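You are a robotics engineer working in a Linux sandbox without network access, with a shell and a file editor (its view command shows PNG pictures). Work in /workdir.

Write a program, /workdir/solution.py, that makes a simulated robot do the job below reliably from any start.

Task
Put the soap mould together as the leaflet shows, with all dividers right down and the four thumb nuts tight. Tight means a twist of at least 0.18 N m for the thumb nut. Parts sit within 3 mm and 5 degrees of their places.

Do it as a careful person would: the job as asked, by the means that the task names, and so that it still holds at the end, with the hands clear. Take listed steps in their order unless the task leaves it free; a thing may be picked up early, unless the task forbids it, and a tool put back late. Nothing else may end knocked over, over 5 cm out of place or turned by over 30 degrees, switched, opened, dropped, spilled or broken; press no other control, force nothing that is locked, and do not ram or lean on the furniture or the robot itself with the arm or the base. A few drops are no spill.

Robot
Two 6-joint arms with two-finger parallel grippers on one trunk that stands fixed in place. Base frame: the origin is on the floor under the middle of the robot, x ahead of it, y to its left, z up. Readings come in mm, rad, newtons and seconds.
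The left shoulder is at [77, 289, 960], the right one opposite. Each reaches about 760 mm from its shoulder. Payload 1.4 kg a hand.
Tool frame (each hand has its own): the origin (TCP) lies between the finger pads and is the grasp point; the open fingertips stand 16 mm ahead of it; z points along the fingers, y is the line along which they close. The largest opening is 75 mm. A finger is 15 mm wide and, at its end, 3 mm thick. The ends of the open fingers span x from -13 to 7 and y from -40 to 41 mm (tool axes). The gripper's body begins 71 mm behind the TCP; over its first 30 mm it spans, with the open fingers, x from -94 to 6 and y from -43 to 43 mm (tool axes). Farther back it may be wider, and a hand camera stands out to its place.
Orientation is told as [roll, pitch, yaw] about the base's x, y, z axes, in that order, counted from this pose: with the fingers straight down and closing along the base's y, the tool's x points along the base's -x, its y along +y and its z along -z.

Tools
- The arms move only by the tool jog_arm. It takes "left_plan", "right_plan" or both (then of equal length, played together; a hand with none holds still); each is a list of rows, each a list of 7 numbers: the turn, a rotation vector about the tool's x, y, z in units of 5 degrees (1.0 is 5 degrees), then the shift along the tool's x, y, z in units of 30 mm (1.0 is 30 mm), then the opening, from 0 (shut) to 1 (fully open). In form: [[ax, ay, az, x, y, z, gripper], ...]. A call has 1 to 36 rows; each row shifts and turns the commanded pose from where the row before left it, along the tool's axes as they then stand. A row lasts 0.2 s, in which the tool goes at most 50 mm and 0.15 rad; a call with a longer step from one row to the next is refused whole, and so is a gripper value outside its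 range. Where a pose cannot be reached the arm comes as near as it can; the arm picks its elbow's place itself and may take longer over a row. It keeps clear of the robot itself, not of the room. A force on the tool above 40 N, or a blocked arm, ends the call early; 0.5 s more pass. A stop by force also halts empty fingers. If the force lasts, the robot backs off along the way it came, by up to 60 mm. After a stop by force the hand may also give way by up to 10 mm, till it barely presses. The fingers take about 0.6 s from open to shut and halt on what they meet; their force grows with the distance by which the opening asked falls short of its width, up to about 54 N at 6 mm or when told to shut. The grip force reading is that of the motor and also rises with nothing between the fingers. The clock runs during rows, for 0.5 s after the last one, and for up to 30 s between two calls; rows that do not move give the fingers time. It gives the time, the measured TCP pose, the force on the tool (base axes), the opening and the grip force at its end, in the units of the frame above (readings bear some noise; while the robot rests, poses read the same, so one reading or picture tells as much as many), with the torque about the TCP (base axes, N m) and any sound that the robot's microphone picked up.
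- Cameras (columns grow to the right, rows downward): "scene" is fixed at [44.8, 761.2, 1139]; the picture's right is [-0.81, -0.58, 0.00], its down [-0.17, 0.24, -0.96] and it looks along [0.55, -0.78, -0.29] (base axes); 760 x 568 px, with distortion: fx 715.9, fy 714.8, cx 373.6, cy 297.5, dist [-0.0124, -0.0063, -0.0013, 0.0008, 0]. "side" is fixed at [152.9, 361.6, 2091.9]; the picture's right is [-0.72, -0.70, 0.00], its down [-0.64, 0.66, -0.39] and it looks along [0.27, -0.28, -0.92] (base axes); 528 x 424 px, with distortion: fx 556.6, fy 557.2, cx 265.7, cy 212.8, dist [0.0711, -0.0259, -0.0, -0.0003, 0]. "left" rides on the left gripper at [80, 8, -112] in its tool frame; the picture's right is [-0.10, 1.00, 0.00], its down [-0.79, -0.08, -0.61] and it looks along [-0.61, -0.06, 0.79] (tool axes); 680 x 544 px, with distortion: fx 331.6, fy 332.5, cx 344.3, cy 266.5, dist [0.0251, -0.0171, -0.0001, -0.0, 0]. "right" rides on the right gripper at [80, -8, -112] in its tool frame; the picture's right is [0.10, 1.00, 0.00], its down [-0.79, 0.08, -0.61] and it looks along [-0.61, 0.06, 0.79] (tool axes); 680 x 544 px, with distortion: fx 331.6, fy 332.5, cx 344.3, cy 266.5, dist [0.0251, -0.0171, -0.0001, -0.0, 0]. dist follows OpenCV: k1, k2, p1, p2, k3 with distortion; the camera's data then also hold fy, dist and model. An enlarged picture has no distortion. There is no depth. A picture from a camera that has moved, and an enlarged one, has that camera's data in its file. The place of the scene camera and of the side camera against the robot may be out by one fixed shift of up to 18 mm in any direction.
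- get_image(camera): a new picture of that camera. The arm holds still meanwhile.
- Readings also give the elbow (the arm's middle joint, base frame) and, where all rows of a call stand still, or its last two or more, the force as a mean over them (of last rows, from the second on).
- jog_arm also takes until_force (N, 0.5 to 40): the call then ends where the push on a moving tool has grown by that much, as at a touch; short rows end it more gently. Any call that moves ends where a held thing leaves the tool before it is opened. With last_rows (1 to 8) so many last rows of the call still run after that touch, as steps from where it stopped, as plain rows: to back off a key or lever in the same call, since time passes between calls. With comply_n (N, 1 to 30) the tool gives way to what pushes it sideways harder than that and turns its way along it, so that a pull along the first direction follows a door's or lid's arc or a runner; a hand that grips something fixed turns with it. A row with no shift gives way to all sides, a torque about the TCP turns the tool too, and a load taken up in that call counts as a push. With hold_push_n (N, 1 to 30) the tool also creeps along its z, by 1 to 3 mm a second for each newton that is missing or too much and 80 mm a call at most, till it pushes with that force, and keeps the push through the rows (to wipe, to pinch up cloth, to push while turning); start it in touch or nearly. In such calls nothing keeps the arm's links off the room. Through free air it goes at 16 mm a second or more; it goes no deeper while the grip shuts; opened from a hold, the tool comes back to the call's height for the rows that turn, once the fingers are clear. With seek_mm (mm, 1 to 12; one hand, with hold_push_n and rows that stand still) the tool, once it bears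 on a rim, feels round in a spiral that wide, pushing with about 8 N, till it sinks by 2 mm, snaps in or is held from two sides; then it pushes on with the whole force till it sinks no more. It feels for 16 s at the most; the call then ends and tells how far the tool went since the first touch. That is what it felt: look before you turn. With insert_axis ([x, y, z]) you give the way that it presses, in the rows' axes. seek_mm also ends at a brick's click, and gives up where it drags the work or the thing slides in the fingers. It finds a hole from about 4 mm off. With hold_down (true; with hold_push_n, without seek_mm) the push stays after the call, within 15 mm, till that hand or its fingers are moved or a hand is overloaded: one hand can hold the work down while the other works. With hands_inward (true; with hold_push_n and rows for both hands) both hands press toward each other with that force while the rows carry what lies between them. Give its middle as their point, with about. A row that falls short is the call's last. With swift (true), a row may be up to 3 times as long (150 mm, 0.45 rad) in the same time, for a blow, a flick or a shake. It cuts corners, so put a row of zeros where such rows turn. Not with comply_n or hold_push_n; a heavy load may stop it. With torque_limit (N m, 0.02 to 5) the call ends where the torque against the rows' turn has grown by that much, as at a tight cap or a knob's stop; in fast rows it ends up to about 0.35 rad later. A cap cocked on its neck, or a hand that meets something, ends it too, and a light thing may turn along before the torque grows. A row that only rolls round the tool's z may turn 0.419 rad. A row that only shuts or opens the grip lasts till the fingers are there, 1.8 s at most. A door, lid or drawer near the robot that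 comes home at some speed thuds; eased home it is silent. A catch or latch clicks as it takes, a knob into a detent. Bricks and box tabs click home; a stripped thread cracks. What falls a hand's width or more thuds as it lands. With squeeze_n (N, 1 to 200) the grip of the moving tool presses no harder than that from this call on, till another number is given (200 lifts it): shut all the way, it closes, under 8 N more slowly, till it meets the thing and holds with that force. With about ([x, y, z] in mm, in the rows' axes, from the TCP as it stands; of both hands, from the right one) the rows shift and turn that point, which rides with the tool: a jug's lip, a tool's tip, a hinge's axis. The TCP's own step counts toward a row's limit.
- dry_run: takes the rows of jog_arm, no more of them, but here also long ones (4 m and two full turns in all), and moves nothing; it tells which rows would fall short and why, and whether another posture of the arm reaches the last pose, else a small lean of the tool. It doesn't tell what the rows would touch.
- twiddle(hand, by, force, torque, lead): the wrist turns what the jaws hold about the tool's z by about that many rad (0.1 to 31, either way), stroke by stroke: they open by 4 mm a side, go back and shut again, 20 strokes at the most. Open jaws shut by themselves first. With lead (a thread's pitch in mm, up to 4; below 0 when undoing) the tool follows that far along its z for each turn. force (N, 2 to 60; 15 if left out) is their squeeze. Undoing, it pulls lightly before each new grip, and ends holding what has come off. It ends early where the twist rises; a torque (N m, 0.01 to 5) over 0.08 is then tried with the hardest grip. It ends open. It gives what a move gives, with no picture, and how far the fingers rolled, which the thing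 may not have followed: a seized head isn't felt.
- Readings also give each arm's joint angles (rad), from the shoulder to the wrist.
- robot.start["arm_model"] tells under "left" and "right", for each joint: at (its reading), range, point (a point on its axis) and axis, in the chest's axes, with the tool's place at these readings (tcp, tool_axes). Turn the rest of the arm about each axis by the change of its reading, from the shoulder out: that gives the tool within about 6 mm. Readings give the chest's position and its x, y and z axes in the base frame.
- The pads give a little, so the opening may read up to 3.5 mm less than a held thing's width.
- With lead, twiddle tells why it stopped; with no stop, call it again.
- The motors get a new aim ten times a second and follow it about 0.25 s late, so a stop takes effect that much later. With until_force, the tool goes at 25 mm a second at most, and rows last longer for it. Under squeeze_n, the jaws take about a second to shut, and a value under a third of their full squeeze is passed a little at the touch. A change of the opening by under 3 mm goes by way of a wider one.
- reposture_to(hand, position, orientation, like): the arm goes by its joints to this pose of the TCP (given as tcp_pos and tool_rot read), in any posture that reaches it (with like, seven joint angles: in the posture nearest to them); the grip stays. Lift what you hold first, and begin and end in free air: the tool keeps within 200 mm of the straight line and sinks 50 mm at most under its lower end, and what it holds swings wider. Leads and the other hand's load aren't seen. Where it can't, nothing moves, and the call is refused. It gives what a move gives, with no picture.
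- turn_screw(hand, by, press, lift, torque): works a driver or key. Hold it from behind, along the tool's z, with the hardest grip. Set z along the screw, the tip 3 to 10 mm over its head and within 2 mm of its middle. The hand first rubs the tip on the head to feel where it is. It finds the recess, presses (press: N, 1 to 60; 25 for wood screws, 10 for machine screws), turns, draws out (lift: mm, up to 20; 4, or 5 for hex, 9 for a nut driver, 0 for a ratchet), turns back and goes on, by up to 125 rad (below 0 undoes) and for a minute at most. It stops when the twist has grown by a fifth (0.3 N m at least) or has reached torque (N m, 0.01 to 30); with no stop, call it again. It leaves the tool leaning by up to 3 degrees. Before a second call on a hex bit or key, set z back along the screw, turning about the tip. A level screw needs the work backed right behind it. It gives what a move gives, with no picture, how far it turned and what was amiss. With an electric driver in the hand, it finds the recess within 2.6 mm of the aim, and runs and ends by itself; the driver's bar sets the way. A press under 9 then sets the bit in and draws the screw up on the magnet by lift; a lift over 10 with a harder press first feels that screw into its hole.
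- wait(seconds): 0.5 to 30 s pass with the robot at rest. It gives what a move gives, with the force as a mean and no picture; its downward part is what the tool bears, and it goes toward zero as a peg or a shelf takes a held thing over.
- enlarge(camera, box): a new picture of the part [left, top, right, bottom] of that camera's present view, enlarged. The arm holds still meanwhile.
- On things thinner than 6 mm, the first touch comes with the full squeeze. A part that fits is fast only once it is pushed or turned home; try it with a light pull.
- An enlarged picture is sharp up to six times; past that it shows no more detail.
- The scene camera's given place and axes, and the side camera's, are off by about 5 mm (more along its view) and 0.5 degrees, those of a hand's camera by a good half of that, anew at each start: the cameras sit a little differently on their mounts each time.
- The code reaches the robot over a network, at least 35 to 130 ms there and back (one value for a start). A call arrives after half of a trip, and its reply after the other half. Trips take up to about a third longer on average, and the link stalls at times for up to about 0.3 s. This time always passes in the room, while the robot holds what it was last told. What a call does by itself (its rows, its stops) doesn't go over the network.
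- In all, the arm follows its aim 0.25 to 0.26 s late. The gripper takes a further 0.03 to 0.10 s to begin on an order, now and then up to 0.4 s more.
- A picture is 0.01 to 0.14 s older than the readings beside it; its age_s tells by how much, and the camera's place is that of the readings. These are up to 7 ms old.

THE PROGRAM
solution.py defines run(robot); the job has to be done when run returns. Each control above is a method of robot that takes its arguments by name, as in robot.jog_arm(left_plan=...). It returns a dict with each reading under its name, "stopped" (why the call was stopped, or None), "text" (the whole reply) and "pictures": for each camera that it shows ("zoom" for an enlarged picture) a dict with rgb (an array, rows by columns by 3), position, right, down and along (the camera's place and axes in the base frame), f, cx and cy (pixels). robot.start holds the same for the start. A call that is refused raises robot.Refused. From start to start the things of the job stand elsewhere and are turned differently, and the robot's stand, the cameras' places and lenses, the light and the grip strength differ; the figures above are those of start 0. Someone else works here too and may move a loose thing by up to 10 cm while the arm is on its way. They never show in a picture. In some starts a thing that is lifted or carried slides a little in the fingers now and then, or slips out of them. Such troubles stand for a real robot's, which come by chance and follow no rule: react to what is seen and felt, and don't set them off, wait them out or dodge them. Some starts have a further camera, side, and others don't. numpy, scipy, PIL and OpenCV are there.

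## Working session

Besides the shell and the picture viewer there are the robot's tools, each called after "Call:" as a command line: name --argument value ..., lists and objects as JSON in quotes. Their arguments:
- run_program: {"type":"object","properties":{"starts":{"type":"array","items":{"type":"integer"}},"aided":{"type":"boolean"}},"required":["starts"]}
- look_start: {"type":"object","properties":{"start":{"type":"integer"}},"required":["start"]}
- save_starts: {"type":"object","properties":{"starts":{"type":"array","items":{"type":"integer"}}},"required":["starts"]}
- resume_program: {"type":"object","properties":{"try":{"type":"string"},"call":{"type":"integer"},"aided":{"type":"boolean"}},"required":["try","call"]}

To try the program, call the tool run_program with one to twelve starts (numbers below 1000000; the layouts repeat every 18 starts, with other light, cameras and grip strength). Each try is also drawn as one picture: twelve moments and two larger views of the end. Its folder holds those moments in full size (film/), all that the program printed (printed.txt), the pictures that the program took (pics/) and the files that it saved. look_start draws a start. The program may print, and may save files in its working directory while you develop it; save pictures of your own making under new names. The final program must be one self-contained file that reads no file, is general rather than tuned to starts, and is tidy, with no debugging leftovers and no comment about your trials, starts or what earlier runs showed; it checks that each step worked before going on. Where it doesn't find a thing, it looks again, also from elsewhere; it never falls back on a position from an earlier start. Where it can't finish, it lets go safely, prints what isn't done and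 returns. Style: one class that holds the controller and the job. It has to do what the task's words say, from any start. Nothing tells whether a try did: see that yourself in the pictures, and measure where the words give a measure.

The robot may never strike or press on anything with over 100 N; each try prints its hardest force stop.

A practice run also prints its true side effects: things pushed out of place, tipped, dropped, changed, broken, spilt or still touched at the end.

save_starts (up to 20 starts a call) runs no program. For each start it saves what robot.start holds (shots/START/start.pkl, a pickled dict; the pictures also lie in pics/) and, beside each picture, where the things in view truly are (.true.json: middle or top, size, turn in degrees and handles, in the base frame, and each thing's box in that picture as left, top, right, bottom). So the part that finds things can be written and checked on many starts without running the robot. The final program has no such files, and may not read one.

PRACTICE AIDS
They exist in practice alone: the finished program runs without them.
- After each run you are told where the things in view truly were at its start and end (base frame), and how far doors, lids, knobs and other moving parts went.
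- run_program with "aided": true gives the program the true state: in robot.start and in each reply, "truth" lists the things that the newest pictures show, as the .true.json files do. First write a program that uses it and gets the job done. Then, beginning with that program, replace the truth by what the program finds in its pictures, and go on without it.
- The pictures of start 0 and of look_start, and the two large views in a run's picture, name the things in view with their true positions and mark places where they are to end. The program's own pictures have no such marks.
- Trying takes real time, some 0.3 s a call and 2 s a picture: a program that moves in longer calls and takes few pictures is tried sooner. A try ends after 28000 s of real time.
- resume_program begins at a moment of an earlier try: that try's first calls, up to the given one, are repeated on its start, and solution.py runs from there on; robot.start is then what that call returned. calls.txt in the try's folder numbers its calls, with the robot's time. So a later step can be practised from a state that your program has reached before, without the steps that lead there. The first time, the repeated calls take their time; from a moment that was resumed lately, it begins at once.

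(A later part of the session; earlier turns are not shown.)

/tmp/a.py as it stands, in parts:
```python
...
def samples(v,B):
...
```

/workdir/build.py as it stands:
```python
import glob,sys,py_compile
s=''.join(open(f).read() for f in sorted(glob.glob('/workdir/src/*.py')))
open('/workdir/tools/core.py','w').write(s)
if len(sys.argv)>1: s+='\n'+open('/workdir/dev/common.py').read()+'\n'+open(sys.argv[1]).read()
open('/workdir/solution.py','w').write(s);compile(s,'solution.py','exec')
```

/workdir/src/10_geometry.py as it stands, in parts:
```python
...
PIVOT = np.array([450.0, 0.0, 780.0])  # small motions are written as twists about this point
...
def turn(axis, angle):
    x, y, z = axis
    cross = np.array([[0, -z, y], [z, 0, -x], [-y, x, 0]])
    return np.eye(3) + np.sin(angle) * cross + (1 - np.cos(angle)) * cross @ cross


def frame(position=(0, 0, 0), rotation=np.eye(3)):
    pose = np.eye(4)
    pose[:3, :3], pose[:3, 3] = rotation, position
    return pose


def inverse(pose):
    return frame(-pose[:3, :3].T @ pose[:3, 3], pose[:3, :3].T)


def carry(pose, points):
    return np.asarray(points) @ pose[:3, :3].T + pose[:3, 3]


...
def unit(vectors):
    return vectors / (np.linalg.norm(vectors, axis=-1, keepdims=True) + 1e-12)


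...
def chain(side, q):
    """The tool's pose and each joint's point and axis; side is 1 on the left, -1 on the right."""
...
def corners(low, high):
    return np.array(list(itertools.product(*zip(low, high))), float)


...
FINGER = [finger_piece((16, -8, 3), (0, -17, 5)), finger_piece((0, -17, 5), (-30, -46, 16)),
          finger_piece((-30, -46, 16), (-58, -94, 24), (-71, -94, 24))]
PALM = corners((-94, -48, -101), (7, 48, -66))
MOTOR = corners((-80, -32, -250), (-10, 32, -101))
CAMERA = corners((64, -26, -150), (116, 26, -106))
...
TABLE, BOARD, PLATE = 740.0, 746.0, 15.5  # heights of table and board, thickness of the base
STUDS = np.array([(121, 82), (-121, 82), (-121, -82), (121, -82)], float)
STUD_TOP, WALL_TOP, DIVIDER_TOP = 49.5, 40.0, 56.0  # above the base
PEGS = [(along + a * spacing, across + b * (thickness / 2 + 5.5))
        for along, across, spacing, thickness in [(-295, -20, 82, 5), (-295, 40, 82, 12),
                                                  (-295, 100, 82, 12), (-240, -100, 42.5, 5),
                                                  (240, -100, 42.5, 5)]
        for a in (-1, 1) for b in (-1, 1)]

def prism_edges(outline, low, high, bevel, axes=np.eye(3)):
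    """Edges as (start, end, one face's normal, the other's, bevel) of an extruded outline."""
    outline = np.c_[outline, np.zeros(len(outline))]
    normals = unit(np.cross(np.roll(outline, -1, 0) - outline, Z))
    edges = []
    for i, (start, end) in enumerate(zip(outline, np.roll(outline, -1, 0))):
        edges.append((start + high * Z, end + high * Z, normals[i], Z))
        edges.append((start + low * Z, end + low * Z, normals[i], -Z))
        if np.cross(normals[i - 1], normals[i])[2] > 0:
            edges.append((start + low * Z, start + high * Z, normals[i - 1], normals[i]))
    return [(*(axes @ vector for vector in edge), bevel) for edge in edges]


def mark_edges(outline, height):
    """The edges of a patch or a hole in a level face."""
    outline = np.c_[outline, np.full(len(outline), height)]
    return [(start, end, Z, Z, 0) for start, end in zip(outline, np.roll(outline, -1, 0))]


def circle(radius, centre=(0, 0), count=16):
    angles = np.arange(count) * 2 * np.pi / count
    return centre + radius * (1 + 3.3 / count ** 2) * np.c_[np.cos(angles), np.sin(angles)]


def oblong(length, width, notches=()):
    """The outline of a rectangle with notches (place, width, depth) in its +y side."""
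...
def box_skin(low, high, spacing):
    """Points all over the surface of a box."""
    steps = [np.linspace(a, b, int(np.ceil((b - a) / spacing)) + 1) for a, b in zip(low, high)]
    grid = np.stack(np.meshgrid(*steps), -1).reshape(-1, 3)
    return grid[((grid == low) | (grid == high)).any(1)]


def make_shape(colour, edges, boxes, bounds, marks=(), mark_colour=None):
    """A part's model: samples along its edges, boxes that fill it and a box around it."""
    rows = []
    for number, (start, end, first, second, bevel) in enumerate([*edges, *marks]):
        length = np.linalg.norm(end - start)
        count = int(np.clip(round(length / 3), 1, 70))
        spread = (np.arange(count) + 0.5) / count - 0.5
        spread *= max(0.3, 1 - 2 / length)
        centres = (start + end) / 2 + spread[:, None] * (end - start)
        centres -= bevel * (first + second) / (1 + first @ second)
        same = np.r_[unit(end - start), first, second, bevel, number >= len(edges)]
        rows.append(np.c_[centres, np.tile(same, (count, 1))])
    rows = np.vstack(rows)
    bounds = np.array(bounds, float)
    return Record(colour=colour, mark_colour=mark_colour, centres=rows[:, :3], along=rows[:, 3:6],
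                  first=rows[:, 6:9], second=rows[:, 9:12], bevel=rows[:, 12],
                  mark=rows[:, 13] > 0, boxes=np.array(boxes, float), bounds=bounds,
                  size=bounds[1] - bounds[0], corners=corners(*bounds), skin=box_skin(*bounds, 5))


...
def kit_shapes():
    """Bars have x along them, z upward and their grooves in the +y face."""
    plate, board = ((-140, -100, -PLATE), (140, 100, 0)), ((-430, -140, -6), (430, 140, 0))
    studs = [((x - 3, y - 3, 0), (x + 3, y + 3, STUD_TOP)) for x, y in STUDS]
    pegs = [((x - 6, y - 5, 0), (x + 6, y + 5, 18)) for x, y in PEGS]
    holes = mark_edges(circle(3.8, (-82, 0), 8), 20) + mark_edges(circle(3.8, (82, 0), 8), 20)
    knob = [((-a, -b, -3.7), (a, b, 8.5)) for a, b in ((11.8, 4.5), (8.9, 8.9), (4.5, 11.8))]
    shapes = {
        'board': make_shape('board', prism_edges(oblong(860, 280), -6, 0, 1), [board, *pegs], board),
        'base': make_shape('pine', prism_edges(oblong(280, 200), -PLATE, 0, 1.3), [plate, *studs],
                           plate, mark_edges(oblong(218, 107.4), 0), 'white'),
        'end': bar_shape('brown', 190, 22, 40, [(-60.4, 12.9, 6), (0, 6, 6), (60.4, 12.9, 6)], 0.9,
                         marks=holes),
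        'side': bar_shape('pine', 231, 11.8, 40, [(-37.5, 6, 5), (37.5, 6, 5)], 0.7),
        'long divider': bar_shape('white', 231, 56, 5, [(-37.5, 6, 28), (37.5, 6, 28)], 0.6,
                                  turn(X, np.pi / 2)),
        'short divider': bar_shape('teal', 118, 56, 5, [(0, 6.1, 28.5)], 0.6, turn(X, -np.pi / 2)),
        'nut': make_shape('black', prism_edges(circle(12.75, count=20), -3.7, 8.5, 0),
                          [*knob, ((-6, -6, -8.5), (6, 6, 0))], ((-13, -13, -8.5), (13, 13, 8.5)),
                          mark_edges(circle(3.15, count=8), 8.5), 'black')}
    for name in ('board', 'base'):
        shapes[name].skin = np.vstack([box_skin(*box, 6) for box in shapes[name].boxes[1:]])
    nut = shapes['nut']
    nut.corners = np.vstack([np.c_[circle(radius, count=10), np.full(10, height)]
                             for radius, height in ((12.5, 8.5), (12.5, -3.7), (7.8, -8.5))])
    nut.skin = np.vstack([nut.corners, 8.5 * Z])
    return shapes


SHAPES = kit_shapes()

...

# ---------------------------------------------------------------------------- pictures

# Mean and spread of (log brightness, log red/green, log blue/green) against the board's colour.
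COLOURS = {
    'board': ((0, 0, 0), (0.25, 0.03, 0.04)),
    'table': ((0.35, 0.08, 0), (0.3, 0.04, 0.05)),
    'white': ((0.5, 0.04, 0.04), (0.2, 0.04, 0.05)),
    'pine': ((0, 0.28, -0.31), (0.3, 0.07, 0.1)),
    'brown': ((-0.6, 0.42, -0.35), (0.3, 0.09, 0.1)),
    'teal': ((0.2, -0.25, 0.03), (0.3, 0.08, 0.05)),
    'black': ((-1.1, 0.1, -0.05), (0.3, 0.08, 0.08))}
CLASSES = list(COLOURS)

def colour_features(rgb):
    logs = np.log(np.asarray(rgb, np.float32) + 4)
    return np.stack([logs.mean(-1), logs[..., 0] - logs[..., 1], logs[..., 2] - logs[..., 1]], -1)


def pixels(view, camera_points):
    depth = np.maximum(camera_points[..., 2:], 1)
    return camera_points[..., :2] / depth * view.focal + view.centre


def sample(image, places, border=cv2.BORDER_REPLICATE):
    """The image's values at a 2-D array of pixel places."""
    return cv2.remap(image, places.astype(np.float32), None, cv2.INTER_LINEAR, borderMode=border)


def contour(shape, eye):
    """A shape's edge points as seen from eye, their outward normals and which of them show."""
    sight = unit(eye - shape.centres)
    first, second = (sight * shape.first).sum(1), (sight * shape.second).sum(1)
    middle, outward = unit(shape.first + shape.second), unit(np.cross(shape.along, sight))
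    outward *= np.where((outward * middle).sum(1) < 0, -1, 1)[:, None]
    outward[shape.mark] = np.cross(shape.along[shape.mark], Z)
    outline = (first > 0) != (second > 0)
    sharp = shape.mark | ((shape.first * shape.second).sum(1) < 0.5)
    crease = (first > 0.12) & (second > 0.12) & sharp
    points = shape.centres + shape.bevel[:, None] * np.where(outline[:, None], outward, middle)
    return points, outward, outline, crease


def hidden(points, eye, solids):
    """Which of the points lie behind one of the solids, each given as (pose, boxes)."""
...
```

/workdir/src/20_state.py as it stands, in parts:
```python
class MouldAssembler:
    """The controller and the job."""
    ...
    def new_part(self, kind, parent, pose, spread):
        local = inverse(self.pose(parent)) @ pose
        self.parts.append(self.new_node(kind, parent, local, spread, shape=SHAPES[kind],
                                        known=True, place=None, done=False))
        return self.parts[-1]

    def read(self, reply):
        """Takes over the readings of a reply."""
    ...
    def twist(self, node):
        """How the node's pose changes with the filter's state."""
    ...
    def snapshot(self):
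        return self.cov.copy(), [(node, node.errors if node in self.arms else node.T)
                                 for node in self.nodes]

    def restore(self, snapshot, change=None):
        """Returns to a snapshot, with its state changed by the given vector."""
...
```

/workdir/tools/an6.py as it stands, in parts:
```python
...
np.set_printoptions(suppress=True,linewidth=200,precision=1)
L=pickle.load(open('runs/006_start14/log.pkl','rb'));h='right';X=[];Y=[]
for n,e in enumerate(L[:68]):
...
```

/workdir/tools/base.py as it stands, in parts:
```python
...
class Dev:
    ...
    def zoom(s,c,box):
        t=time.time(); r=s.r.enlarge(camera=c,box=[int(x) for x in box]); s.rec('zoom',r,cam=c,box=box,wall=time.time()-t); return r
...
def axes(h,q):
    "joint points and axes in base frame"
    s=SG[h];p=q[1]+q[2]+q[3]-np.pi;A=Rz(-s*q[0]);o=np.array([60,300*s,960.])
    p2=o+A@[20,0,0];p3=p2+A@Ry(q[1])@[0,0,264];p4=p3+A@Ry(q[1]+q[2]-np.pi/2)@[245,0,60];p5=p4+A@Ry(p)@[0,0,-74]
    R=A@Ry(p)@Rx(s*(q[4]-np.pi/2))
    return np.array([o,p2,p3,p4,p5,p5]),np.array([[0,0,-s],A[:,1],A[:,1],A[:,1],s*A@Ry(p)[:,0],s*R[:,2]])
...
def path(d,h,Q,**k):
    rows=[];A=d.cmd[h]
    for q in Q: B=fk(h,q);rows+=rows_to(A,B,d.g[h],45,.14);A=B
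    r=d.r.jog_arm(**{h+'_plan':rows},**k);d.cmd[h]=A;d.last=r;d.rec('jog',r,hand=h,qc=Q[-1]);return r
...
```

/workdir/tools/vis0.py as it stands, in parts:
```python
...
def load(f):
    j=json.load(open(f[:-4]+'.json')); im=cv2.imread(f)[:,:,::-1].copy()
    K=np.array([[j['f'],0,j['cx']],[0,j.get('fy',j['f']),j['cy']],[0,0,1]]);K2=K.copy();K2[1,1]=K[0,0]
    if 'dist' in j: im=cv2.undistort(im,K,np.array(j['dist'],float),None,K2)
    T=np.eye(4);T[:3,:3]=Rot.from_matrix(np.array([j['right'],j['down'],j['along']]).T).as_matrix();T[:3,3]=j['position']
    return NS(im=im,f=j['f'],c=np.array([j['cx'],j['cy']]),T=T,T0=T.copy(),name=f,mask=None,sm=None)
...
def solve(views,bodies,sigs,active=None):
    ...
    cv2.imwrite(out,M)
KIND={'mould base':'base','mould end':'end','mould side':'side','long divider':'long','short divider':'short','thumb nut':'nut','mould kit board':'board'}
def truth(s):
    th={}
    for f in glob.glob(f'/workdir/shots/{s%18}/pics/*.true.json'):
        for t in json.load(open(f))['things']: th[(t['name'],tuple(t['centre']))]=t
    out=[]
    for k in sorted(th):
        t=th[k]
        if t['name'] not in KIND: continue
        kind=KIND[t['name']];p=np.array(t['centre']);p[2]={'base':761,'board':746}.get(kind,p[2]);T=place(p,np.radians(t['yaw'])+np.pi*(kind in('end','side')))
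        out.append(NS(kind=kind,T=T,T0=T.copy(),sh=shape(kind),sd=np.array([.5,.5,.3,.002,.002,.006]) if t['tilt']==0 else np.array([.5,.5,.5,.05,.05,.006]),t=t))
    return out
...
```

```bash
cd /workdir; python3 - <<'E'
s=open('/workdir/src/10_geometry.py').read()
a=s.index('def make_shape');b=s.index('SHAPES = kit_shapes()')
new='''def make_shape(painted, boxes, bounds):
    """A part's model: samples along its coloured edges, boxes that fill it and a box around it."""
    rows = []
    for colour, edges in painted:
        for start, end, first, second, bevel in edges:
            length = np.linalg.norm(end - start)
            count = int(np.clip(round(length / 3), 1, 70))
            spread = ((np.arange(count) + 0.5) / count - 0.5) * max(0.3, 1 - 2 / length)
            centres = (start + end) / 2 + spread[:, None] * (end - start)
            centres -= bevel * (first + second) / (1 + first @ second)
            same = np.r_[unit(end - start), first, second, bevel, CLASSES.index(colour)]
            rows.append(np.c_[centres, np.tile(same, (count, 1))])
    rows, bounds = np.vstack(rows), np.array(bounds, float)
    facing = (rows[:, 6:9] * rows[:, 9:12]).sum(1)
    return Record(colour=painted[0][0], centres=rows[:, :3], along=rows[:, 3:6], first=rows[:, 6:9],
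                  second=rows[:, 9:12], bevel=rows[:, 12], colours=rows[:, 13].astype(int),
                  mark=facing > 0.999, sharp=facing < 0.5, boxes=np.array(boxes, float),
                  bounds=bounds, size=bounds[1] - bounds[0], corners=corners(*bounds),
                  skin=box_skin(*bounds, 5))


def bar_shape(colour, length, width, depth, notches, bevel, axes=np.eye(3), holes=()):
    a, b, c = length / 2, width / 2, depth / 2
    cuts = [-a] + [x + way * gap / 2 for x, gap, _ in sorted(notches) for way in (-1, 1)] + [a]
    boxes = [((-a, -b, -c), (a, b - notches[0][2], c))]
    boxes += [((start, -b, -c), (end, b, c)) for start, end in zip(cuts[::2], cuts[1::2])]
    turned = np.sort(np.array([((-a, -b, -c), (a, b, c)), *boxes]) @ axes.T, 1)
    edges = prism_edges(oblong(length, width, notches), -c, c, bevel, axes)
    for x, way in itertools.product(holes, (1, -1)):
        edges += mark_edges(circle(3.8, (x, 0), 8)[::-1], way * c, way)
    return make_shape([(colour, edges)], turned[1:], turned[0])


def kit_shapes():
    """Bars have x along them, z upward and their grooves in the +y face."""
    plate, board = ((-140, -100, -PLATE), (140, 100, 0)), ((-430, -140, -6), (430, 140, 0))
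    studs = [((x - 3, y - 3, 0), (x + 3, y + 3, STUD_TOP)) for x, y in STUDS]
    pegs = [((x - 6, y - 5, 0), (x + 6, y + 5, 18)) for x, y in PEGS]
    knob = [((-a, -b, -3.7), (a, b, 8.5)) for a, b in ((11.8, 4.5), (8.9, 8.9), (4.5, 11.8))]
    shapes = {
        'board': make_shape([('board', prism_edges(oblong(860, 280), -6, 0, 1))], [board, *pegs], board),
        'base': make_shape([('pine', prism_edges(oblong(280, 200), -PLATE, 0, 1.3)),
                            ('white', mark_edges(oblong(218, 107.4), 0))], [plate, *studs], plate),
        'end': bar_shape('brown', 190, 22, 40, [(-60.4, 12.9, 6), (0, 6, 6), (60.4, 12.9, 6)], 0.9,
                         holes=(-82, 82)),
        'side': bar_shape('pine', 231, 11.8, 40, [(-37.5, 6, 5), (37.5, 6, 5)], 0.7),
        'long divider': bar_shape('white', 231, 56, 5, [(-37.5, 6, 28), (37.5, 6, 28)], 0.6,
                                  turn(X, np.pi / 2)),
        'short divider': bar_shape('teal', 118, 56, 5, [(0, 6.1, 28.5)], 0.6, turn(X, -np.pi / 2)),
        'nut': make_shape([('black', prism_edges(circle(12.75, count=20), -3.7, 8.5, 0)
                            + mark_edges(circle(3.15, count=8)[::-1], 8.5)),
                           ('brass', prism_edges(circle(8), -8.5, -3.7, 0))],
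                          [*knob, ((-6, -6, -8.5), (6, 6, 0))], ((-13, -13, -8.5), (13, 13, 8.5)))}
    for name in ('board', 'base'):
        shapes[name].skin = np.vstack([box_skin(*box, 6) for box in shapes[name].boxes[1:]])
    nut = shapes['nut']
    nut.corners = np.vstack([np.c_[circle(radius, count=10), np.full(10, height)]
                             for radius, height in ((12.5, 8.5), (12.5, -3.7), (7.8, -8.5))])
    nut.skin = np.vstack([nut.corners, 8.5 * Z])
    return shapes


'''
s=s[:a]+new+s[b:]
a=s.index('# Mean and spread of (log');b=s.index('def colour_features')
col=s[a:b].replace("(0.3, 0.08, 0.08))}","(0.3, 0.08, 0.08)),\n    'brass': ((-0.4, 0.22, -0.75), (0.35, 0.08, 0.2))}");s=s[:a]+s[b:]
s=s.replace("\n\ndef prism_edges","\n"+col.rstrip()+"\n\n\ndef prism_edges")
s=s.replace('''def mark_edges(outline, height):
    """The edges of a patch or a hole in a level face."""
    outline = np.c_[outline, np.full(len(outline), height)]
    return [(start, end, Z, Z, 0) for start, end in zip(outline, np.roll(outline, -1, 0))]''','''def mark_edges(outline, height, way=1):
    """The edges of a patch (or, running clockwise, of a hole) in a face that looks up or down."""
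    outline = np.c_[outline, np.full(len(outline), height)]
    return [(start, end, way * Z, way * Z, 0) for start, end in zip(outline, np.roll(outline, -1, 0))]''')
s=s.replace('''    sharp = shape.mark | ((shape.first * shape.second).sum(1) < 0.5)
    crease = (first > 0.12) & (second > 0.12) & sharp
''','''    crease = (first > 0.12) & (second > 0.12) & (shape.mark | shape.sharp)
''')
s=s.replace('''def pixels(view''','''def likeness(features, classes):
    """How well colour features suit the given classes, from 0 to 1."""
    means, spreads = np.array(list(COLOURS.values()), np.float32).transpose(1, 0, 2)
    return np.exp(-0.2 * np.square((features - means[classes]) / spreads[classes]).sum(-1))


def pixels(view''')
open('/workdir/src/10_geometry.py','w').write(s)
E
cat > src/30_vision.py <<'E'
    # ------------------------------------------------------------------------ seeing

    def photograph(self, arm, points=None):
        """A picture by the hand's camera, enlarged to the given points."""
        camera = arm.camera
        middle, half = camera.frame / 2, camera.frame / 2
        if points is not None:
            spots = pixels(camera, carry(inverse(self.pose(camera)), points))
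            low, high = np.clip([spots.min(0) - 22, spots.max(0) + 22], 0, camera.frame)
            half = half * np.clip(((high - low) / camera.frame).max(), 0.25, 1)
            middle = np.clip((low + high) / 2, half, camera.frame - half)
        box = [int(round(edge)) for edge in (*(middle - half), *(middle + half))]
        picture = self.robot.enlarge(camera=arm.name, box=box)['pictures']['zoom']
        return self.new_view(arm, picture)

    def new_view(self, arm, picture):
        rgb = np.ascontiguousarray(picture['rgb'], np.uint8)
        view = Record(node=arm.camera, arm=arm, focal=picture['f'], tint=arm.tint, rgb=rgb,
                      centre=np.array([picture['cx'], picture['cy']]), chances=None,
                      smooth=cv2.GaussianBlur(rgb.astype(np.float32), (0, 0), 0.8))
        view.blocked = np.zeros(rgb.shape[:2], np.uint8)
        for each in self.arms:
            pieces = [carry(each.T, piece) for piece in self.hand_pieces(each.width, each is not arm)]
            if each is not arm:
                ball = corners((-38, -38, -38), (38, 38, 38))
                pieces += [np.vstack([ball + a, ball + b])
                           for a, b in zip(each.links[1:4], each.links[2:5])]
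            self.paint(view.blocked, view, pieces)
        rim = 2 * int(view.focal / 90) + 1
        view.blocked = cv2.dilate(view.blocked, np.ones((rim, rim), np.uint8))
        return view

    @staticmethod
    def hand_pieces(width, whole=True):
        fingers = [(piece + width / 2 * Y) * [1, way, 1] for piece in FINGER for way in (1, -1)]
        return fingers + [PALM] + [MOTOR, CAMERA] * whole

    def paint(self, mask, view, pieces):
        """Marks where convex pieces lie in a view."""
        to_camera = inverse(self.pose(view.node))
        for piece in pieces:
            points = carry(to_camera, piece)
            if points[:, 2].min() > 10:
                cv2.fillConvexPoly(mask, cv2.convexHull(pixels(view, points).astype(np.int32)), 1)

    def in_sight(self, view, points, solids):
        """The indices of the points that the view shows, and all points' pixels."""
        camera = self.pose(view.node)
        local = carry(inverse(camera), points)
        spots = pixels(view, local)
        limit = np.array(view.blocked.shape[::-1]) - 5
        shown = np.flatnonzero((local[:, 2] > 20) & np.all((spots > 4) & (spots < limit), 1))
        shown = shown[view.blocked[spots[shown, 1].astype(int), spots[shown, 0].astype(int)] == 0]
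        if len(shown):
            shown = shown[~hidden(points[shown], camera[:3, 3], solids)]
        return shown, spots

    def solids(self, *more):
        parts = [part for part in self.parts if part.known or part in more]
        return [(self.pose(part), part.shape.boxes) for part in parts]

    def edges_in(self, view, part, solids):
        """The part's edge samples that the view should show."""
        shape, pose, camera = part.shape, self.pose(part), self.pose(view.node)
        points, outward, outline, crease = contour(shape, carry(inverse(pose), camera[:3, 3]))
        index = np.flatnonzero(outline | crease)
        index = index[self.in_sight(view, carry(pose, points[index]), solids)[0]]
        if len(index) < 4:
            return None
        to_camera = inverse(camera) @ pose
        spots, ahead, outside = (pixels(view, carry(to_camera, points[index] + 0.1 * offset))
                                 for offset in (0, shape.along[index], outward[index]))
        tangents = unit(ahead - spots)
        normals = tangents[:, ::-1] * [1, -1]
        normals *= np.where(((outside - spots) * normals).sum(1) < 0, -1, 1)[:, None]
        return Record(view=view, part=part, points=points[index], spots=spots, tangents=tangents,
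                      normals=normals, colours=shape.colours[index],
                      bold=outline[index] | shape.mark[index])

    def misfit(self, edges, lines):
        """How far (px) the samples lie from the given lines, and its slope against a twist."""
        camera = self.pose(edges.view.node)
        world = carry(self.pose(edges.part), edges.points)
        local = carry(inverse(camera), world)
        slope = np.c_[edges.normals, -(edges.normals * local[:, :2]).sum(1) / local[:, 2]]
        slope = slope * (edges.view.focal / local[:, 2:]) @ camera[:3, :3].T
        miss = lines - (pixels(edges.view, local) * edges.normals).sum(1)
        return miss, np.c_[slope, np.cross(world - PIVOT, slope)]

    def doubt(self, edges):
        """How far (px) the filter expects the samples to be off."""
        rows = self.misfit(edges, 0)[1] @ (self.twist(edges.part) - self.twist(edges.view.node))
        return np.sqrt(np.percentile((rows @ self.cov * rows).sum(1), 75))

    @staticmethod
    def trace(edges, width):
        """Looks across each sample for the picture's likeliest edge within about width px."""
        span = int(2.3 * width) + 4
        across = np.arange(-span, span + 1)[None, :, None] * edges.normals[:, None]
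        profile = sum(sample(edges.view.smooth, (edges.spots + way * edges.tangents)[:, None] + across)
                      for way in (-1.5, 0, 1.5)) / 3
        slope = (profile[:, 2:] - profile[:, :-2]) / 2
        slope *= 130 / (profile[:, 1:-1].mean(2, keepdims=True) + 40)
        strength = np.sqrt(slope.mean(2) ** 2 + 6 * slope.var(2))
        alike = likeness(colour_features(profile) - edges.view.tint, edges.colours[:, None])
        inside, outside = alike[:, :-4], alike[:, 4:]
        before, here, after = strength[:, :-2], strength[:, 1:-1], strength[:, 2:]
        offsets = np.arange(-span + 2, span - 1)
        merit = np.sqrt(np.minimum(here, 25)) * np.exp(-0.5 * (offsets / width) ** 2)
        merit *= (0.1 + inside * (1 - 0.7 * outside * edges.bold[:, None]))
        merit *= (here >= before) & (here > after) & (here > 1.3)
        best = np.arange(len(merit)), merit.argmax(1)
        curve = np.minimum(before[best] - 2 * here[best] + after[best], -1e-6)
        edges.offsets = offsets[best[1]] + np.clip(0.5 * (before[best] - after[best]) / curve, -1, 1)
        edges.lines = (edges.spots * edges.normals).sum(1) + edges.offsets
        edges.strength = np.minimum(1, here[best] / 7) * (merit[best] > 0)
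        edges.alike = inside[best]
        edges.weights = (edges.strength * np.where(edges.bold, 1, 0.3)
                         * np.minimum(1, 0.25 + 2 * edges.alike))
        edges.width = width

    def fit(self, views, parts):
        """Refines the whole estimate by the parts' edges in the views; returns those edges."""
        start, total = self.snapshot(), np.zeros(len(self.cov))
        pairs = [(view, part, None) for view in views for part in parts]
        for remaining in range(7, -1, -1):
            solids, found = self.solids(*parts), []
            for view, part, width in pairs:
                edges = self.edges_in(view, part, solids)
                if edges is not None:
                    width = width or np.clip(2 * self.doubt(edges), 2.5, 24)
                    self.trace(edges, width)
                    edges.chain = self.twist(part) - self.twist(view.node)
                    found.append(edges)
            for _ in range(2):
                information, pull = np.zeros_like(self.cov), np.zeros(len(total))
                for edges in found:
                    miss, slope = self.misfit(edges, edges.lines)
                    scale = 0.55 * edges.width
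                    weights = edges.weights / (1 + (miss / scale) ** 2) ** 2 / (2.2 * scale) ** 2
                    information += edges.chain.T @ (slope.T * weights @ slope) @ edges.chain
                    pull += edges.chain.T @ (slope.T @ (weights * miss))
                spread = np.linalg.solve(np.eye(len(total)) + self.cov @ information, self.cov)
                total = spread @ (pull + information @ total)
                self.restore(start, total)
            if all(edges.width <= 1.2 for edges in found):
                break
            pairs = [(edges.view, edges.part, max(1.2, 0.6 * edges.width)) for edges in found]
        self.cov = (spread + spread.T) / 2
        return found

    def agreement(self, found, part):
        """The share of the part's outline that the pictures confirm, and its number of samples."""
        marks = []
        for edges in found:
            if edges.part is part:
                miss = self.misfit(edges, edges.lines)[0] / (0.8 + edges.view.focal / 700)
                mark = np.exp(-0.5 * miss ** 2) * np.minimum(1, 2.5 * edges.strength)
                marks += list((mark * np.minimum(1, 0.3 + 4 * edges.alike))[edges.bold])
        return (np.mean(marks) if marks else 0.0), len(marks)

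    def note_tint(self, view):
        """Takes the board's colour in the view as the reference for all other colours."""
        grid = np.array(list(itertools.product(range(-420, 421, 12), range(-130, 131, 12), [0])))
        shown, spots = self.in_sight(view, carry(self.pose(self.board), grid), self.solids())
        if len(shown) > 40:
            features = colour_features(sample(view.smooth, spots[None, shown]))[0]
            features = features[likeness(features - view.tint, CLASSES.index('board')) > 0.05]
            if len(features) > 0.4 * len(shown):
                view.tint = view.arm.tint = np.median(features, 0)

    def keep(self, view):
        """Ties a view to the board, so that it can be searched later."""
        pose = inverse(self.pose(self.board)) @ self.pose(view.node)
        view.node = Record(at=None, parent=self.board, T=pose)
        return view

E
cat > tools/off.py <<'E'
# offline helpers
import sys;sys.path.insert(0,'/workdir/tools')
from core import *
import pickle,json,glob,time
np.set_printoptions(suppress=True,linewidth=200,precision=2)
KIND={'mould base':'base','mould end':'end','mould side':'side','long divider':'long divider','short divider':'short divider','thumb nut':'nut','mould kit board':'board'}
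def truth(s):
    th={}
    for f in glob.glob(f'/workdir/shots/{s%18}/pics/*.true.json'):
        for t in json.load(open(f))['things']: th[(t['name'],tuple(t['centre']))]=t
    out=[]
    for k in sorted(th):
        t=th[k]
        if t['name'] not in KIND: continue
        kind=KIND[t['name']];p=np.array(t['centre']);p[2]={'base':761.5,'board':746}.get(kind,p[2])
        out.append((kind,frame(p,turn(Z,np.radians(t['yaw'])+np.pi*(kind in('end','side')))),t['tilt']))
    return sorted(out,key=lambda t:(t[0]!='board',t[0]!='base'))
def pic(f):
    j=json.load(open(f[:-4]+'.json'));j['rgb']=cv2.imread(f)[:,:,::-1].copy();return j
def survey(s):
    run=sorted(glob.glob(f'/workdir/runs/0[01][09]_start{s}'))[-1]
    L=pickle.load(open(run+'/log.pkl','rb'));fs=sorted(glob.glob(run+'/pics/*zoom.png'));out=[]
    for e in L:
        if e['kind']=='jog': last=e['r']
        else: out.append((e['cam'],last,pic(fs.pop(0))))
    return Record(start=pickle.load(open(f'/workdir/shots/{s}/start.pkl','rb'))),out
def draw(a,v,sc=1,parts=None,mask=True):
    im=cv2.resize(v.rgb[:,:,::-1],None,fx=sc,fy=sc,interpolation=cv2.INTER_CUBIC if sc>1 else cv2.INTER_AREA);so=a.solids()
    for b in parts or [p for p in a.parts if p.known]:
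        s=a.edges_in(v,b,so)
        if s is None: continue
        for p,t,k in zip((s.spots+.5)*sc-.5,s.tangents,s.bold): cv2.line(im,tuple(((p-t)*16).astype(int).tolist()),tuple(((p+t)*16).astype(int).tolist()),(0,255,0) if k else(255,0,255),1,cv2.LINE_AA,4)
    if mask: cv2.drawContours(im,[(c*sc).astype(int) for c in cv2.findContours(v.blocked,cv2.RETR_LIST,cv2.CHAIN_APPROX_SIMPLE)[0]],-1,(0,0,255),1)
    return im
def sheet(ims,cols,out):
    h=max(i.shape[0] for i in ims);w=max(i.shape[1] for i in ims);M=np.zeros((-(-len(ims)//cols)*h,cols*w,3),np.uint8)
    for k,i in enumerate(ims): r,c=divmod(k,cols);M[r*h:r*h+i.shape[0],c*w:c*w+i.shape[1]]=i
    cv2.imwrite(out,M)
E
cat > tools/t1.py <<'E'
from off import *
# calibrate on the truth, gather labelled colours
D={}
for s in map(int,sys.argv[1:]):
    robot,S=survey(s);a=MouldAssembler(robot);t0=time.time();tr=truth(s)
    a.board=a.new_part('board',None,tr[0][1],[1,1,.2,.001,.001,.01])
    for k,T,tilt in tr[1:]:
        if tilt<8: a.new_part(k,a.board,T,[.6,.6,.5,.002,.05*(tilt>0),.008])
    V=[]
    for n,(h,r,p) in enumerate(S):
        a.read(r);arm=getattr(a,h);v=a.new_view(arm,p)
        if n%7==0:
            snap=a.snapshot();best=[]
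            for d4,d5 in itertools.product((-.05,0,.05),repeat=2):
                a.restore(snap);c=np.zeros(len(a.cov));c[arm.at.start+3]=d4;c[arm.at.start+4]=d5;a.restore(snap,c);f=a.fit([v],a.parts[:2]);best.append((a.agreement(f,a.parts[1])[0],len(best),a.snapshot()))
            a.restore(max(best)[2]);print('  first',[round(b[0],2) for b in best])
        a.note_tint(v);f=a.fit([v],a.parts);V.append(a.keep(v))
        if len(sys.argv)==2: print(n,h,v.tint,' '.join('%s %.2f/%d'%(p.name[:2],*a.agreement(f,p)) for p in a.parts if a.agreement(f,p)[1]))
        so=a.solids()
        for p in a.parts:
            lo,hi=p.shape.bounds;P=box_skin(lo,hi,6 if p.name in('board','base') else 2.5)
            P=P[((P>lo+1.9)&(P<hi-1.9)).sum(1)==2]
            if p.name=='nut': P=P[(np.hypot(P[:,0],P[:,1])<10)&(P[:,2]>0)]
            groups={p.shape.colour:P}
            if p.name=='base': i=(abs(P[:,0])<105)&(abs(P[:,1])<50);o=(abs(P[:,0])>112)|(abs(P[:,1])>57);groups={'sheet':P[i],'plate':P[o]}
            if p.name=='board': groups['table']=np.array([(x,y,-6) for x in range(-500,500,5) for y in(-150,-160)]+[(x,y,-6) for x in(-500,-460,460,500) for y in range(-140,200,5)])
            for c,P in groups.items():
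                i,sp=a.in_sight(v,carry(a.pose(p),P),so)
                if len(i)>3: D.setdefault((s,h,c),[]).append(colour_features(sample(v.smooth,sp[None,i]))[0][::3]-v.tint)
    print(s,round(time.time()-t0),[(x.errors[:6]*1e3).round() for x in a.arms],[x.errors[24:].round() for x in a.arms],[x.tint for x in a.arms],flush=True)
if len(sys.argv)==2: sheet([draw(a,V[i],.75) for i in(0,1,3,7,8,10)],3,'v/a.png')
pickle.dump({k:np.vstack(v) for k,v in D.items()},open(f'v/col_{sys.argv[1]}.pkl','wb'))
E
python3 build.py; python3 tools/t1.py 0
```

```text
  first [np.float64(0.97), np.float64(0.97), np.float64(0.97), np.float64(0.37), np.float64(0.97), np.float64(0.55), np.float64(0.27), np.float64(0.22), np.float64(0.18)]
0 left [ 4.83  0.04 -0.14] bo 0.94/153 ba 0.98/440 lo 0.97/186 en 0.93/219 en 0.91/228 si 0.95/138 si 0.85/203 sh 0.94/129 sh 0.85/114 nu 0.91/29 nu 0.66/44 nu 0.85/42 nu 0.64/44
1 left [ 4.86  0.04 -0.13] bo 0.99/66 ba 0.97/299 lo 0.94/116 si 0.96/118 si 0.89/106 sh 0.99/92
2 left [ 4.79  0.04 -0.13] bo 0.92/98 ba 0.98/359 lo 0.95/213 en 0.95/225 en 0.93/220 si 0.96/135 si 0.95/145 sh 0.97/126 sh 0.98/101 nu 0.89/27 nu 0.82/42
3 left [ 4.83  0.03 -0.11] bo 0.82/71 ba 0.96/238 lo 0.96/218 si 0.96/192 si 0.95/189 sh 0.96/129
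4 left [ 4.84  0.03 -0.12] bo 0.95/32 ba 0.97/202 lo 0.95/179 si 0.93/114 si 0.85/169 sh 0.97/131
5 left [ 4.82  0.03 -0.11] bo 0.92/69 ba 0.92/246 lo 0.96/217 si 0.97/148 si 0.96/146 sh 0.97/129
6 left [ 4.84  0.04 -0.13] bo 0.85/132 ba 0.91/484 lo 0.97/214 en 0.96/100 en 0.84/180 si 0.95/113 si 0.89/133 sh 0.98/132 nu 0.83/34
  first [np.float64(0.96), np.float64(0.96), np.float64(0.96), np.float64(0.96), np.float64(0.96), np.float64(0.96), np.float64(0.96), np.float64(0.96), np.float64(0.96)]
7 right [ 4.61  0.01 -0.09] bo 0.96/198 ba 0.97/382 lo 0.97/193 en 0.94/230 en 0.94/223 si 0.94/195 si 0.82/196 sh 0.99/113 sh 0.95/132 nu 0.83/29 nu 0.69/41 nu 0.84/39 nu 0.57/42
8 right [ 4.6   0.01 -0.1 ] bo 0.89/40 ba 0.97/243 en 0.97/222 en 0.95/72 sh 0.94/129 nu 0.87/36 nu 0.84/38
9 right [ 4.59  0.01 -0.09] bo 0.96/126 ba 0.97/371 lo 0.97/59 en 0.97/201 en 0.92/100 si 0.94/69 si 0.94/81 sh 0.99/32 sh 0.89/127 nu 0.90/26 nu 0.73/44 nu 0.83/41 nu 0.65/43
10 right [ 4.49  0.01 -0.1 ] bo 0.94/95 ba 0.97/206 en 0.98/219 en 0.93/224 sh 0.95/127 nu 0.72/38 nu 0.78/37 nu 0.83/39 nu 0.71/40
11 right [ 4.68  0.01 -0.1 ] bo 0.97/43 ba 0.98/145 en 0.98/232 en 0.94/189 sh 0.94/129 nu 0.84/29 nu 0.82/40
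12 right [ 4.54  0.01 -0.1 ] bo 0.93/68 ba 0.97/196 en 0.97/222 en 0.95/194 sh 0.98/130 nu 0.83/37 nu 0.77/42 nu 0.88/37 nu 0.48/21
13 right [ 4.64  0.01 -0.09] bo 0.96/123 ba 0.97/484 lo 0.99/5 en 0.98/140 en 0.98/24 si 0.98/47 si 0.89/98 sh 0.97/129 nu 0.86/28 nu 0.85/38 nu 0.83/40 nu 0.72/42
0 8 [array([  4.,  -5., -16., -41.,  14.,   4.]), array([ -3.,  -2., -20.,  46.,  -2., -31.])] [array([-11.,   1.,  -2.]), array([11.,  1., -4.])] [array([ 4.84,  0.04, -0.13], dtype=float32), array([ 4.64,  0.01, -0.09], dtype=float32)]
```

View /workdir/v/a.png

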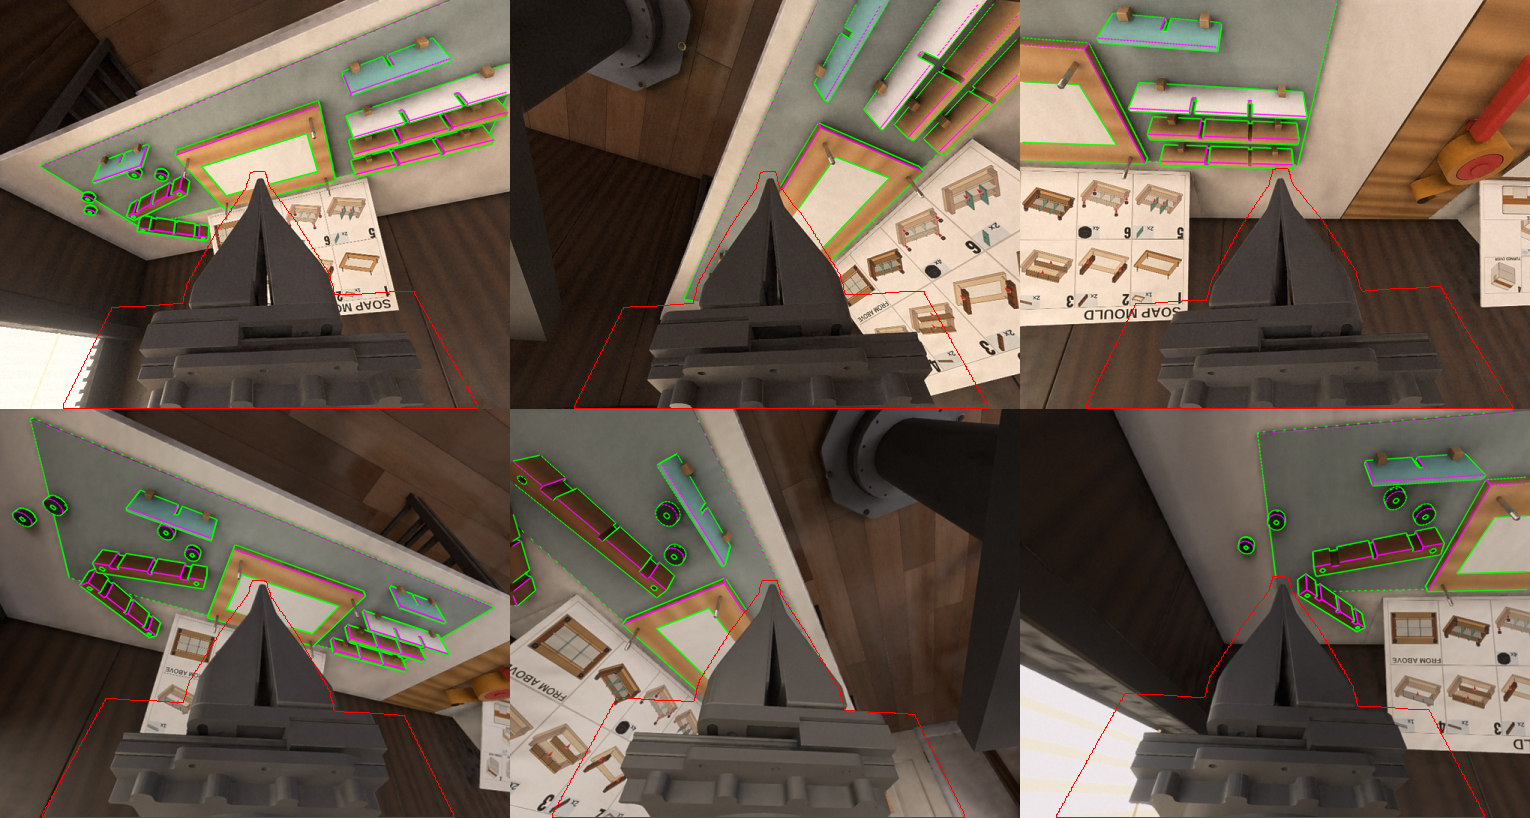

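```bash
cd /workdir; cp runs/009_start0/solution.py solution.py; sed -i "/rgb'\].shape/d" solution.py
(python3 tools/t1.py 1 2 3 4 5 6 7 8 9 10 11 > v/t1.txt 2>&1 &)
```

```text
(no output)
```

Call:
run_program --starts '[12,13,14,15,16,17]'

```text
start 12: the program ran to its end; ended at 37 s after 30 calls; force stops 0; side effects: none; picture: runs/010_start12/film.png
truly, at the start (base frame, mm): mould base middle [444.0, -31.0, 779.0], turned 178.0 degrees; mould end middle [593.0, -381.0, 766.0], turned 80.0 degrees; mould side middle [685.0, 331.0, 763.0], turned -139.0 degrees; short divider middle [356.0, 218.0, 774.0], turned -90.0 degrees; mould end middle [351.0, -459.0, 766.0], turned -124.0 degrees; mould side middle [496.0, 273.0, 766.0], turned -90.0 degrees; short divider middle [356.0, -262.0, 774.0], turned -90.0 degrees; long divider middle [436.0, 273.0, 774.0], turned -90.0 degrees; thumb nut middle [445.0, -208.0, 755.0], turned -14.0 degrees; thumb nut middle [426.0, -287.0, 755.0], turned -90.0 degrees; thumb nut middle [466.0, -358.0, 755.0], turned 171.0 degrees; thumb nut middle [509.0, -474.0, 752.0], turned 1.0 degrees; mould kit board middle [456.0, -22.0, 752.0], turned -90.0 degrees; soap mould leaflet middle [720.0, -2.0, 873.0], turned -92.0 degrees
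truly, at the end (base frame, mm): mould base middle [444.0, -31.0, 779.0], turned 178.0 degrees; mould end middle [593.0, -381.0, 766.0], turned 80.0 degrees; mould side middle [685.0, 331.0, 763.0], turned -139.0 degrees; short divider middle [356.0, 218.0, 774.0], turned -90.0 degrees; mould end middle [351.0, -459.0, 766.0], turned -124.0 degrees; mould side middle [496.0, 273.0, 766.0], turned -90.0 degrees; short divider middle [356.0, -262.0, 774.0], turned -90.0 degrees; long divider middle [436.0, 273.0, 774.0], turned -90.0 degrees; thumb nut middle [445.0, -208.0, 755.0], turned -14.0 degrees; thumb nut middle [426.0, -287.0, 755.0], turned -90.0 degrees; thumb nut middle [466.0, -358.0, 755.0], turned 171.0 degrees; thumb nut middle [509.0, -474.0, 752.0], turned 1.0 degrees; mould kit board middle [456.0, -22.0, 752.0], turned -90.0 degrees

start 13: the program ran to its end; ended at 37 s after 30 calls; force stops 0; side effects: none; picture: runs/010_start13/film.png
truly, at the start (base frame, mm): mould base middle [584.0, 6.0, 779.0], turned -89.0 degrees; mould end middle [704.0, -343.0, 766.0], turned -54.0 degrees; mould side middle [504.0, 305.0, 766.0], turned -88.0 degrees; short divider middle [449.0, 243.0, 774.0], turned -89.0 degrees; mould end middle [423.0, -222.0, 766.0], turned 86.0 degrees; mould side middle [588.0, 301.0, 766.0], turned -89.0 degrees; short divider middle [459.0, -237.0, 774.0], turned -89.0 degrees; long divider middle [528.0, 300.0, 774.0], turned -89.0 degrees; thumb nut middle [495.0, -218.0, 755.0], turned -121.0 degrees; thumb nut middle [553.0, -263.0, 755.0], turned 128.0 degrees; thumb nut middle [506.0, -371.0, 755.0], turned -163.0 degrees; thumb nut middle [602.0, -416.0, 755.0], turned 178.0 degrees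; mould kit board middle [554.0, 5.0, 752.0], turned -89.0 degrees
truly, at the end (base frame, mm): mould base middle [584.0, 6.0, 779.0], turned -89.0 degrees; mould end middle [704.0, -343.0, 766.0], turned -54.0 degrees; mould side middle [504.0, 305.0, 766.0], turned -88.0 degrees; short divider middle [449.0, 243.0, 774.0], turned -89.0 degrees; mould end middle [423.0, -222.0, 766.0], turned 86.0 degrees; mould side middle [588.0, 301.0, 766.0], turned -89.0 degrees; short divider middle [459.0, -237.0, 774.0], turned -89.0 degrees; long divider middle [528.0, 300.0, 774.0], turned -89.0 degrees; thumb nut middle [495.0, -218.0, 755.0], turned -121.0 degrees; thumb nut middle [553.0, -263.0, 755.0], turned 128.0 degrees; thumb nut middle [506.0, -371.0, 755.0], turned -163.0 degrees; thumb nut middle [602.0, -416.0, 755.0], turned 178.0 degrees

start 14: the program ran to its end; ended at 38 s after 30 calls; force stops 0; side effects: none; picture: runs/010_start14/film.png
truly, at the start (base frame, mm): mould base middle [487.0, 91.0, 779.0], turned -90.0 degrees; mould end middle [639.0, -238.0, 764.0], turned 129.0 degrees; mould side middle [556.0, 386.0, 766.0], turned -90.0 degrees; short divider middle [356.0, 330.0, 774.0], turned -90.0 degrees; mould end middle [498.0, -204.0, 766.0], turned -90.0 degrees; mould side middle [496.0, 386.0, 766.0], turned -90.0 degrees; short divider middle [358.0, -150.0, 774.0], turned -90.0 degrees; long divider middle [436.0, 386.0, 774.0], turned -90.0 degrees; thumb nut middle [427.0, -89.0, 755.0], turned -9.0 degrees; thumb nut middle [389.0, -190.0, 755.0], turned 8.0 degrees; thumb nut middle [444.0, -229.0, 755.0], turned 35.0 degrees; thumb nut middle [453.0, -347.0, 751.0], turned -21.0 degrees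; mould kit board middle [457.0, 91.0, 752.0], turned -90.0 degrees
truly, at the end (base frame, mm): mould base middle [487.0, 91.0, 779.0], turned -90.0 degrees; mould end middle [639.0, -238.0, 764.0], turned 129.0 degrees; mould side middle [556.0, 386.0, 766.0], turned -90.0 degrees; short divider middle [356.0, 330.0, 774.0], turned -90.0 degrees; mould end middle [498.0, -204.0, 766.0], turned -90.0 degrees; mould side middle [496.0, 386.0, 766.0], turned -90.0 degrees; short divider middle [358.0, -150.0, 774.0], turned -90.0 degrees; long divider middle [436.0, 386.0, 774.0], turned -90.0 degrees; thumb nut middle [427.0, -89.0, 755.0], turned -9.0 degrees; thumb nut middle [389.0, -190.0, 755.0], turned 8.0 degrees; thumb nut middle [444.0, -229.0, 755.0], turned 35.0 degrees; thumb nut middle [453.0, -347.0, 751.0], turned -21.0 degrees; mould kit board middle [457.0, 91.0, 752.0], turned -90.0 degrees

start 15: the program ran to its end; ended at 37 s after 30 calls; force stops 0; side effects: none; picture: runs/010_start15/film.png
truly, at the start (base frame, mm): mould base middle [574.0, 87.0, 779.0], turned -90.0 degrees; mould end middle [629.0, -308.0, 766.0], turned 93.0 degrees; mould side middle [708.0, 438.0, 760.0], turned -88.0 degrees; short divider middle [444.0, 326.0, 774.0], turned -90.0 degrees; mould end middle [476.0, -361.0, 765.0], turned -89.0 degrees; mould side middle [584.0, 382.0, 766.0], turned -90.0 degrees; short divider middle [444.0, -154.0, 774.0], turned -90.0 degrees; long divider middle [524.0, 381.0, 774.0], turned -90.0 degrees; thumb nut middle [514.0, -119.0, 755.0], turned -90.0 degrees; thumb nut middle [533.0, -177.0, 755.0], turned -109.0 degrees; thumb nut middle [514.0, -239.0, 755.0], turned -90.0 degrees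; thumb nut middle [521.0, -362.0, 752.0], turned -5.0 degrees; mould kit board middle [544.0, 86.0, 752.0], turned -90.0 degrees
truly, at the end (base frame, mm): mould base middle [574.0, 87.0, 779.0], turned -90.0 degrees; mould end middle [629.0, -308.0, 766.0], turned 93.0 degrees; mould side middle [708.0, 438.0, 760.0], turned -88.0 degrees; short divider middle [444.0, 326.0, 774.0], turned -90.0 degrees; mould end middle [476.0, -361.0, 765.0], turned -89.0 degrees; mould side middle [584.0, 382.0, 766.0], turned -90.0 degrees; short divider middle [444.0, -154.0, 774.0], turned -90.0 degrees; long divider middle [524.0, 381.0, 774.0], turned -90.0 degrees; thumb nut middle [514.0, -119.0, 755.0], turned -90.0 degrees; thumb nut middle [533.0, -177.0, 755.0], turned -109.0 degrees; thumb nut middle [514.0, -239.0, 755.0], turned -90.0 degrees; thumb nut middle [521.0, -362.0, 752.0], turned -5.0 degrees; mould kit board middle [544.0, 86.0, 752.0], turned -90.0 degrees

start 16: the program ran to its end; ended at 36 s after 30 calls; force stops 0; side effects: none; picture: runs/010_start16/film.png
truly, at the start (base frame, mm): mould base middle [486.0, 78.0, 779.0], turned -90.0 degrees; mould end middle [477.0, -393.0, 764.0], turned -30.0 degrees; mould side middle [650.0, 408.0, 764.0], turned -46.0 degrees; short divider middle [356.0, 318.0, 774.0], turned -90.0 degrees; mould end middle [637.0, -190.0, 764.0], turned 160.0 degrees; mould side middle [496.0, 373.0, 766.0], turned -90.0 degrees; short divider middle [356.0, -162.0, 774.0], turned -90.0 degrees; long divider middle [436.0, 373.0, 774.0], turned -90.0 degrees; thumb nut middle [387.0, -128.0, 755.0], turned 103.0 degrees; thumb nut middle [426.0, -187.0, 755.0], turned -90.0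 degrees; thumb nut middle [426.0, -247.0, 755.0], turned -90.0 degrees; thumb nut middle [407.0, -286.0, 755.0], turned -1.0 degrees; mould kit board middle [456.0, 78.0, 752.0], turned -90.0 degrees; soap mould leaflet middle [725.0, 86.0, 873.0], turned -91.0 degrees
truly, at the end (base frame, mm): mould base middle [486.0, 78.0, 779.0], turned -90.0 degrees; mould end middle [477.0, -393.0, 764.0], turned -30.0 degrees; mould side middle [650.0, 408.0, 764.0], turned -46.0 degrees; short divider middle [356.0, 318.0, 774.0], turned -90.0 degrees; mould end middle [637.0, -190.0, 764.0], turned 160.0 degrees; mould side middle [496.0, 373.0, 766.0], turned -90.0 degrees; short divider middle [356.0, -162.0, 774.0], turned -90.0 degrees; long divider middle [436.0, 373.0, 774.0], turned -90.0 degrees; thumb nut middle [387.0, -128.0, 755.0], turned 103.0 degrees; thumb nut middle [426.0, -187.0, 755.0], turned -90.0 degrees; thumb nut middle [426.0, -247.0, 755.0], turned -90.0 degrees; thumb nut middle [407.0, -286.0, 755.0], turned -1.0 degrees; mould kit board middle [456.0, 78.0, 752.0], turned -90.0 degrees

start 17: the program ran to its end; ended at 37 s after 30 calls; force stops 0; side effects: none; picture: runs/010_start17/film.png
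truly, at the start (base frame, mm): mould base middle [536.0, 78.0, 779.0], turned -90.0 degrees; mould end middle [626.0, -310.0, 766.0], turned 100.0 degrees; mould side middle [350.0, 322.0, 760.0], turned -91.0 degrees; short divider middle [406.0, 318.0, 774.0], turned -90.0 degrees; mould end middle [546.0, -217.0, 766.0], turned -90.0 degrees; mould side middle [647.0, 433.0, 766.0], turned -140.0 degrees; short divider middle [406.0, -162.0, 774.0], turned -90.0 degrees; long divider middle [486.0, 373.0, 774.0], turned -90.0 degrees; thumb nut middle [451.0, -92.0, 755.0], turned -149.0 degrees; thumb nut middle [460.0, -163.0, 755.0], turned -134.0 degrees; thumb nut middle [433.0, -261.0, 755.0], turned 129.0 degrees; thumb nut middle [507.0, -341.0, 755.0], turned -106.0 degrees; mould kit board middle [506.0, 78.0, 752.0], turned -90.0 degrees
truly, at the end (base frame, mm): mould base middle [536.0, 78.0, 779.0], turned -90.0 degrees; mould end middle [626.0, -310.0, 766.0], turned 100.0 degrees; mould side middle [350.0, 322.0, 760.0], turned -91.0 degrees; short divider middle [406.0, 318.0, 774.0], turned -90.0 degrees; mould end middle [546.0, -217.0, 766.0], turned -90.0 degrees; mould side middle [647.0, 433.0, 766.0], turned -140.0 degrees; short divider middle [406.0, -162.0, 774.0], turned -90.0 degrees; long divider middle [486.0, 373.0, 774.0], turned -90.0 degrees; thumb nut middle [451.0, -92.0, 755.0], turned -149.0 degrees; thumb nut middle [460.0, -163.0, 755.0], turned -134.0 degrees; thumb nut middle [433.0, -261.0, 755.0], turned 129.0 degrees; thumb nut middle [507.0, -341.0, 755.0], turned -106.0 degrees; mould kit board middle [506.0, 78.0, 752.0], turned -90.0 degrees
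```

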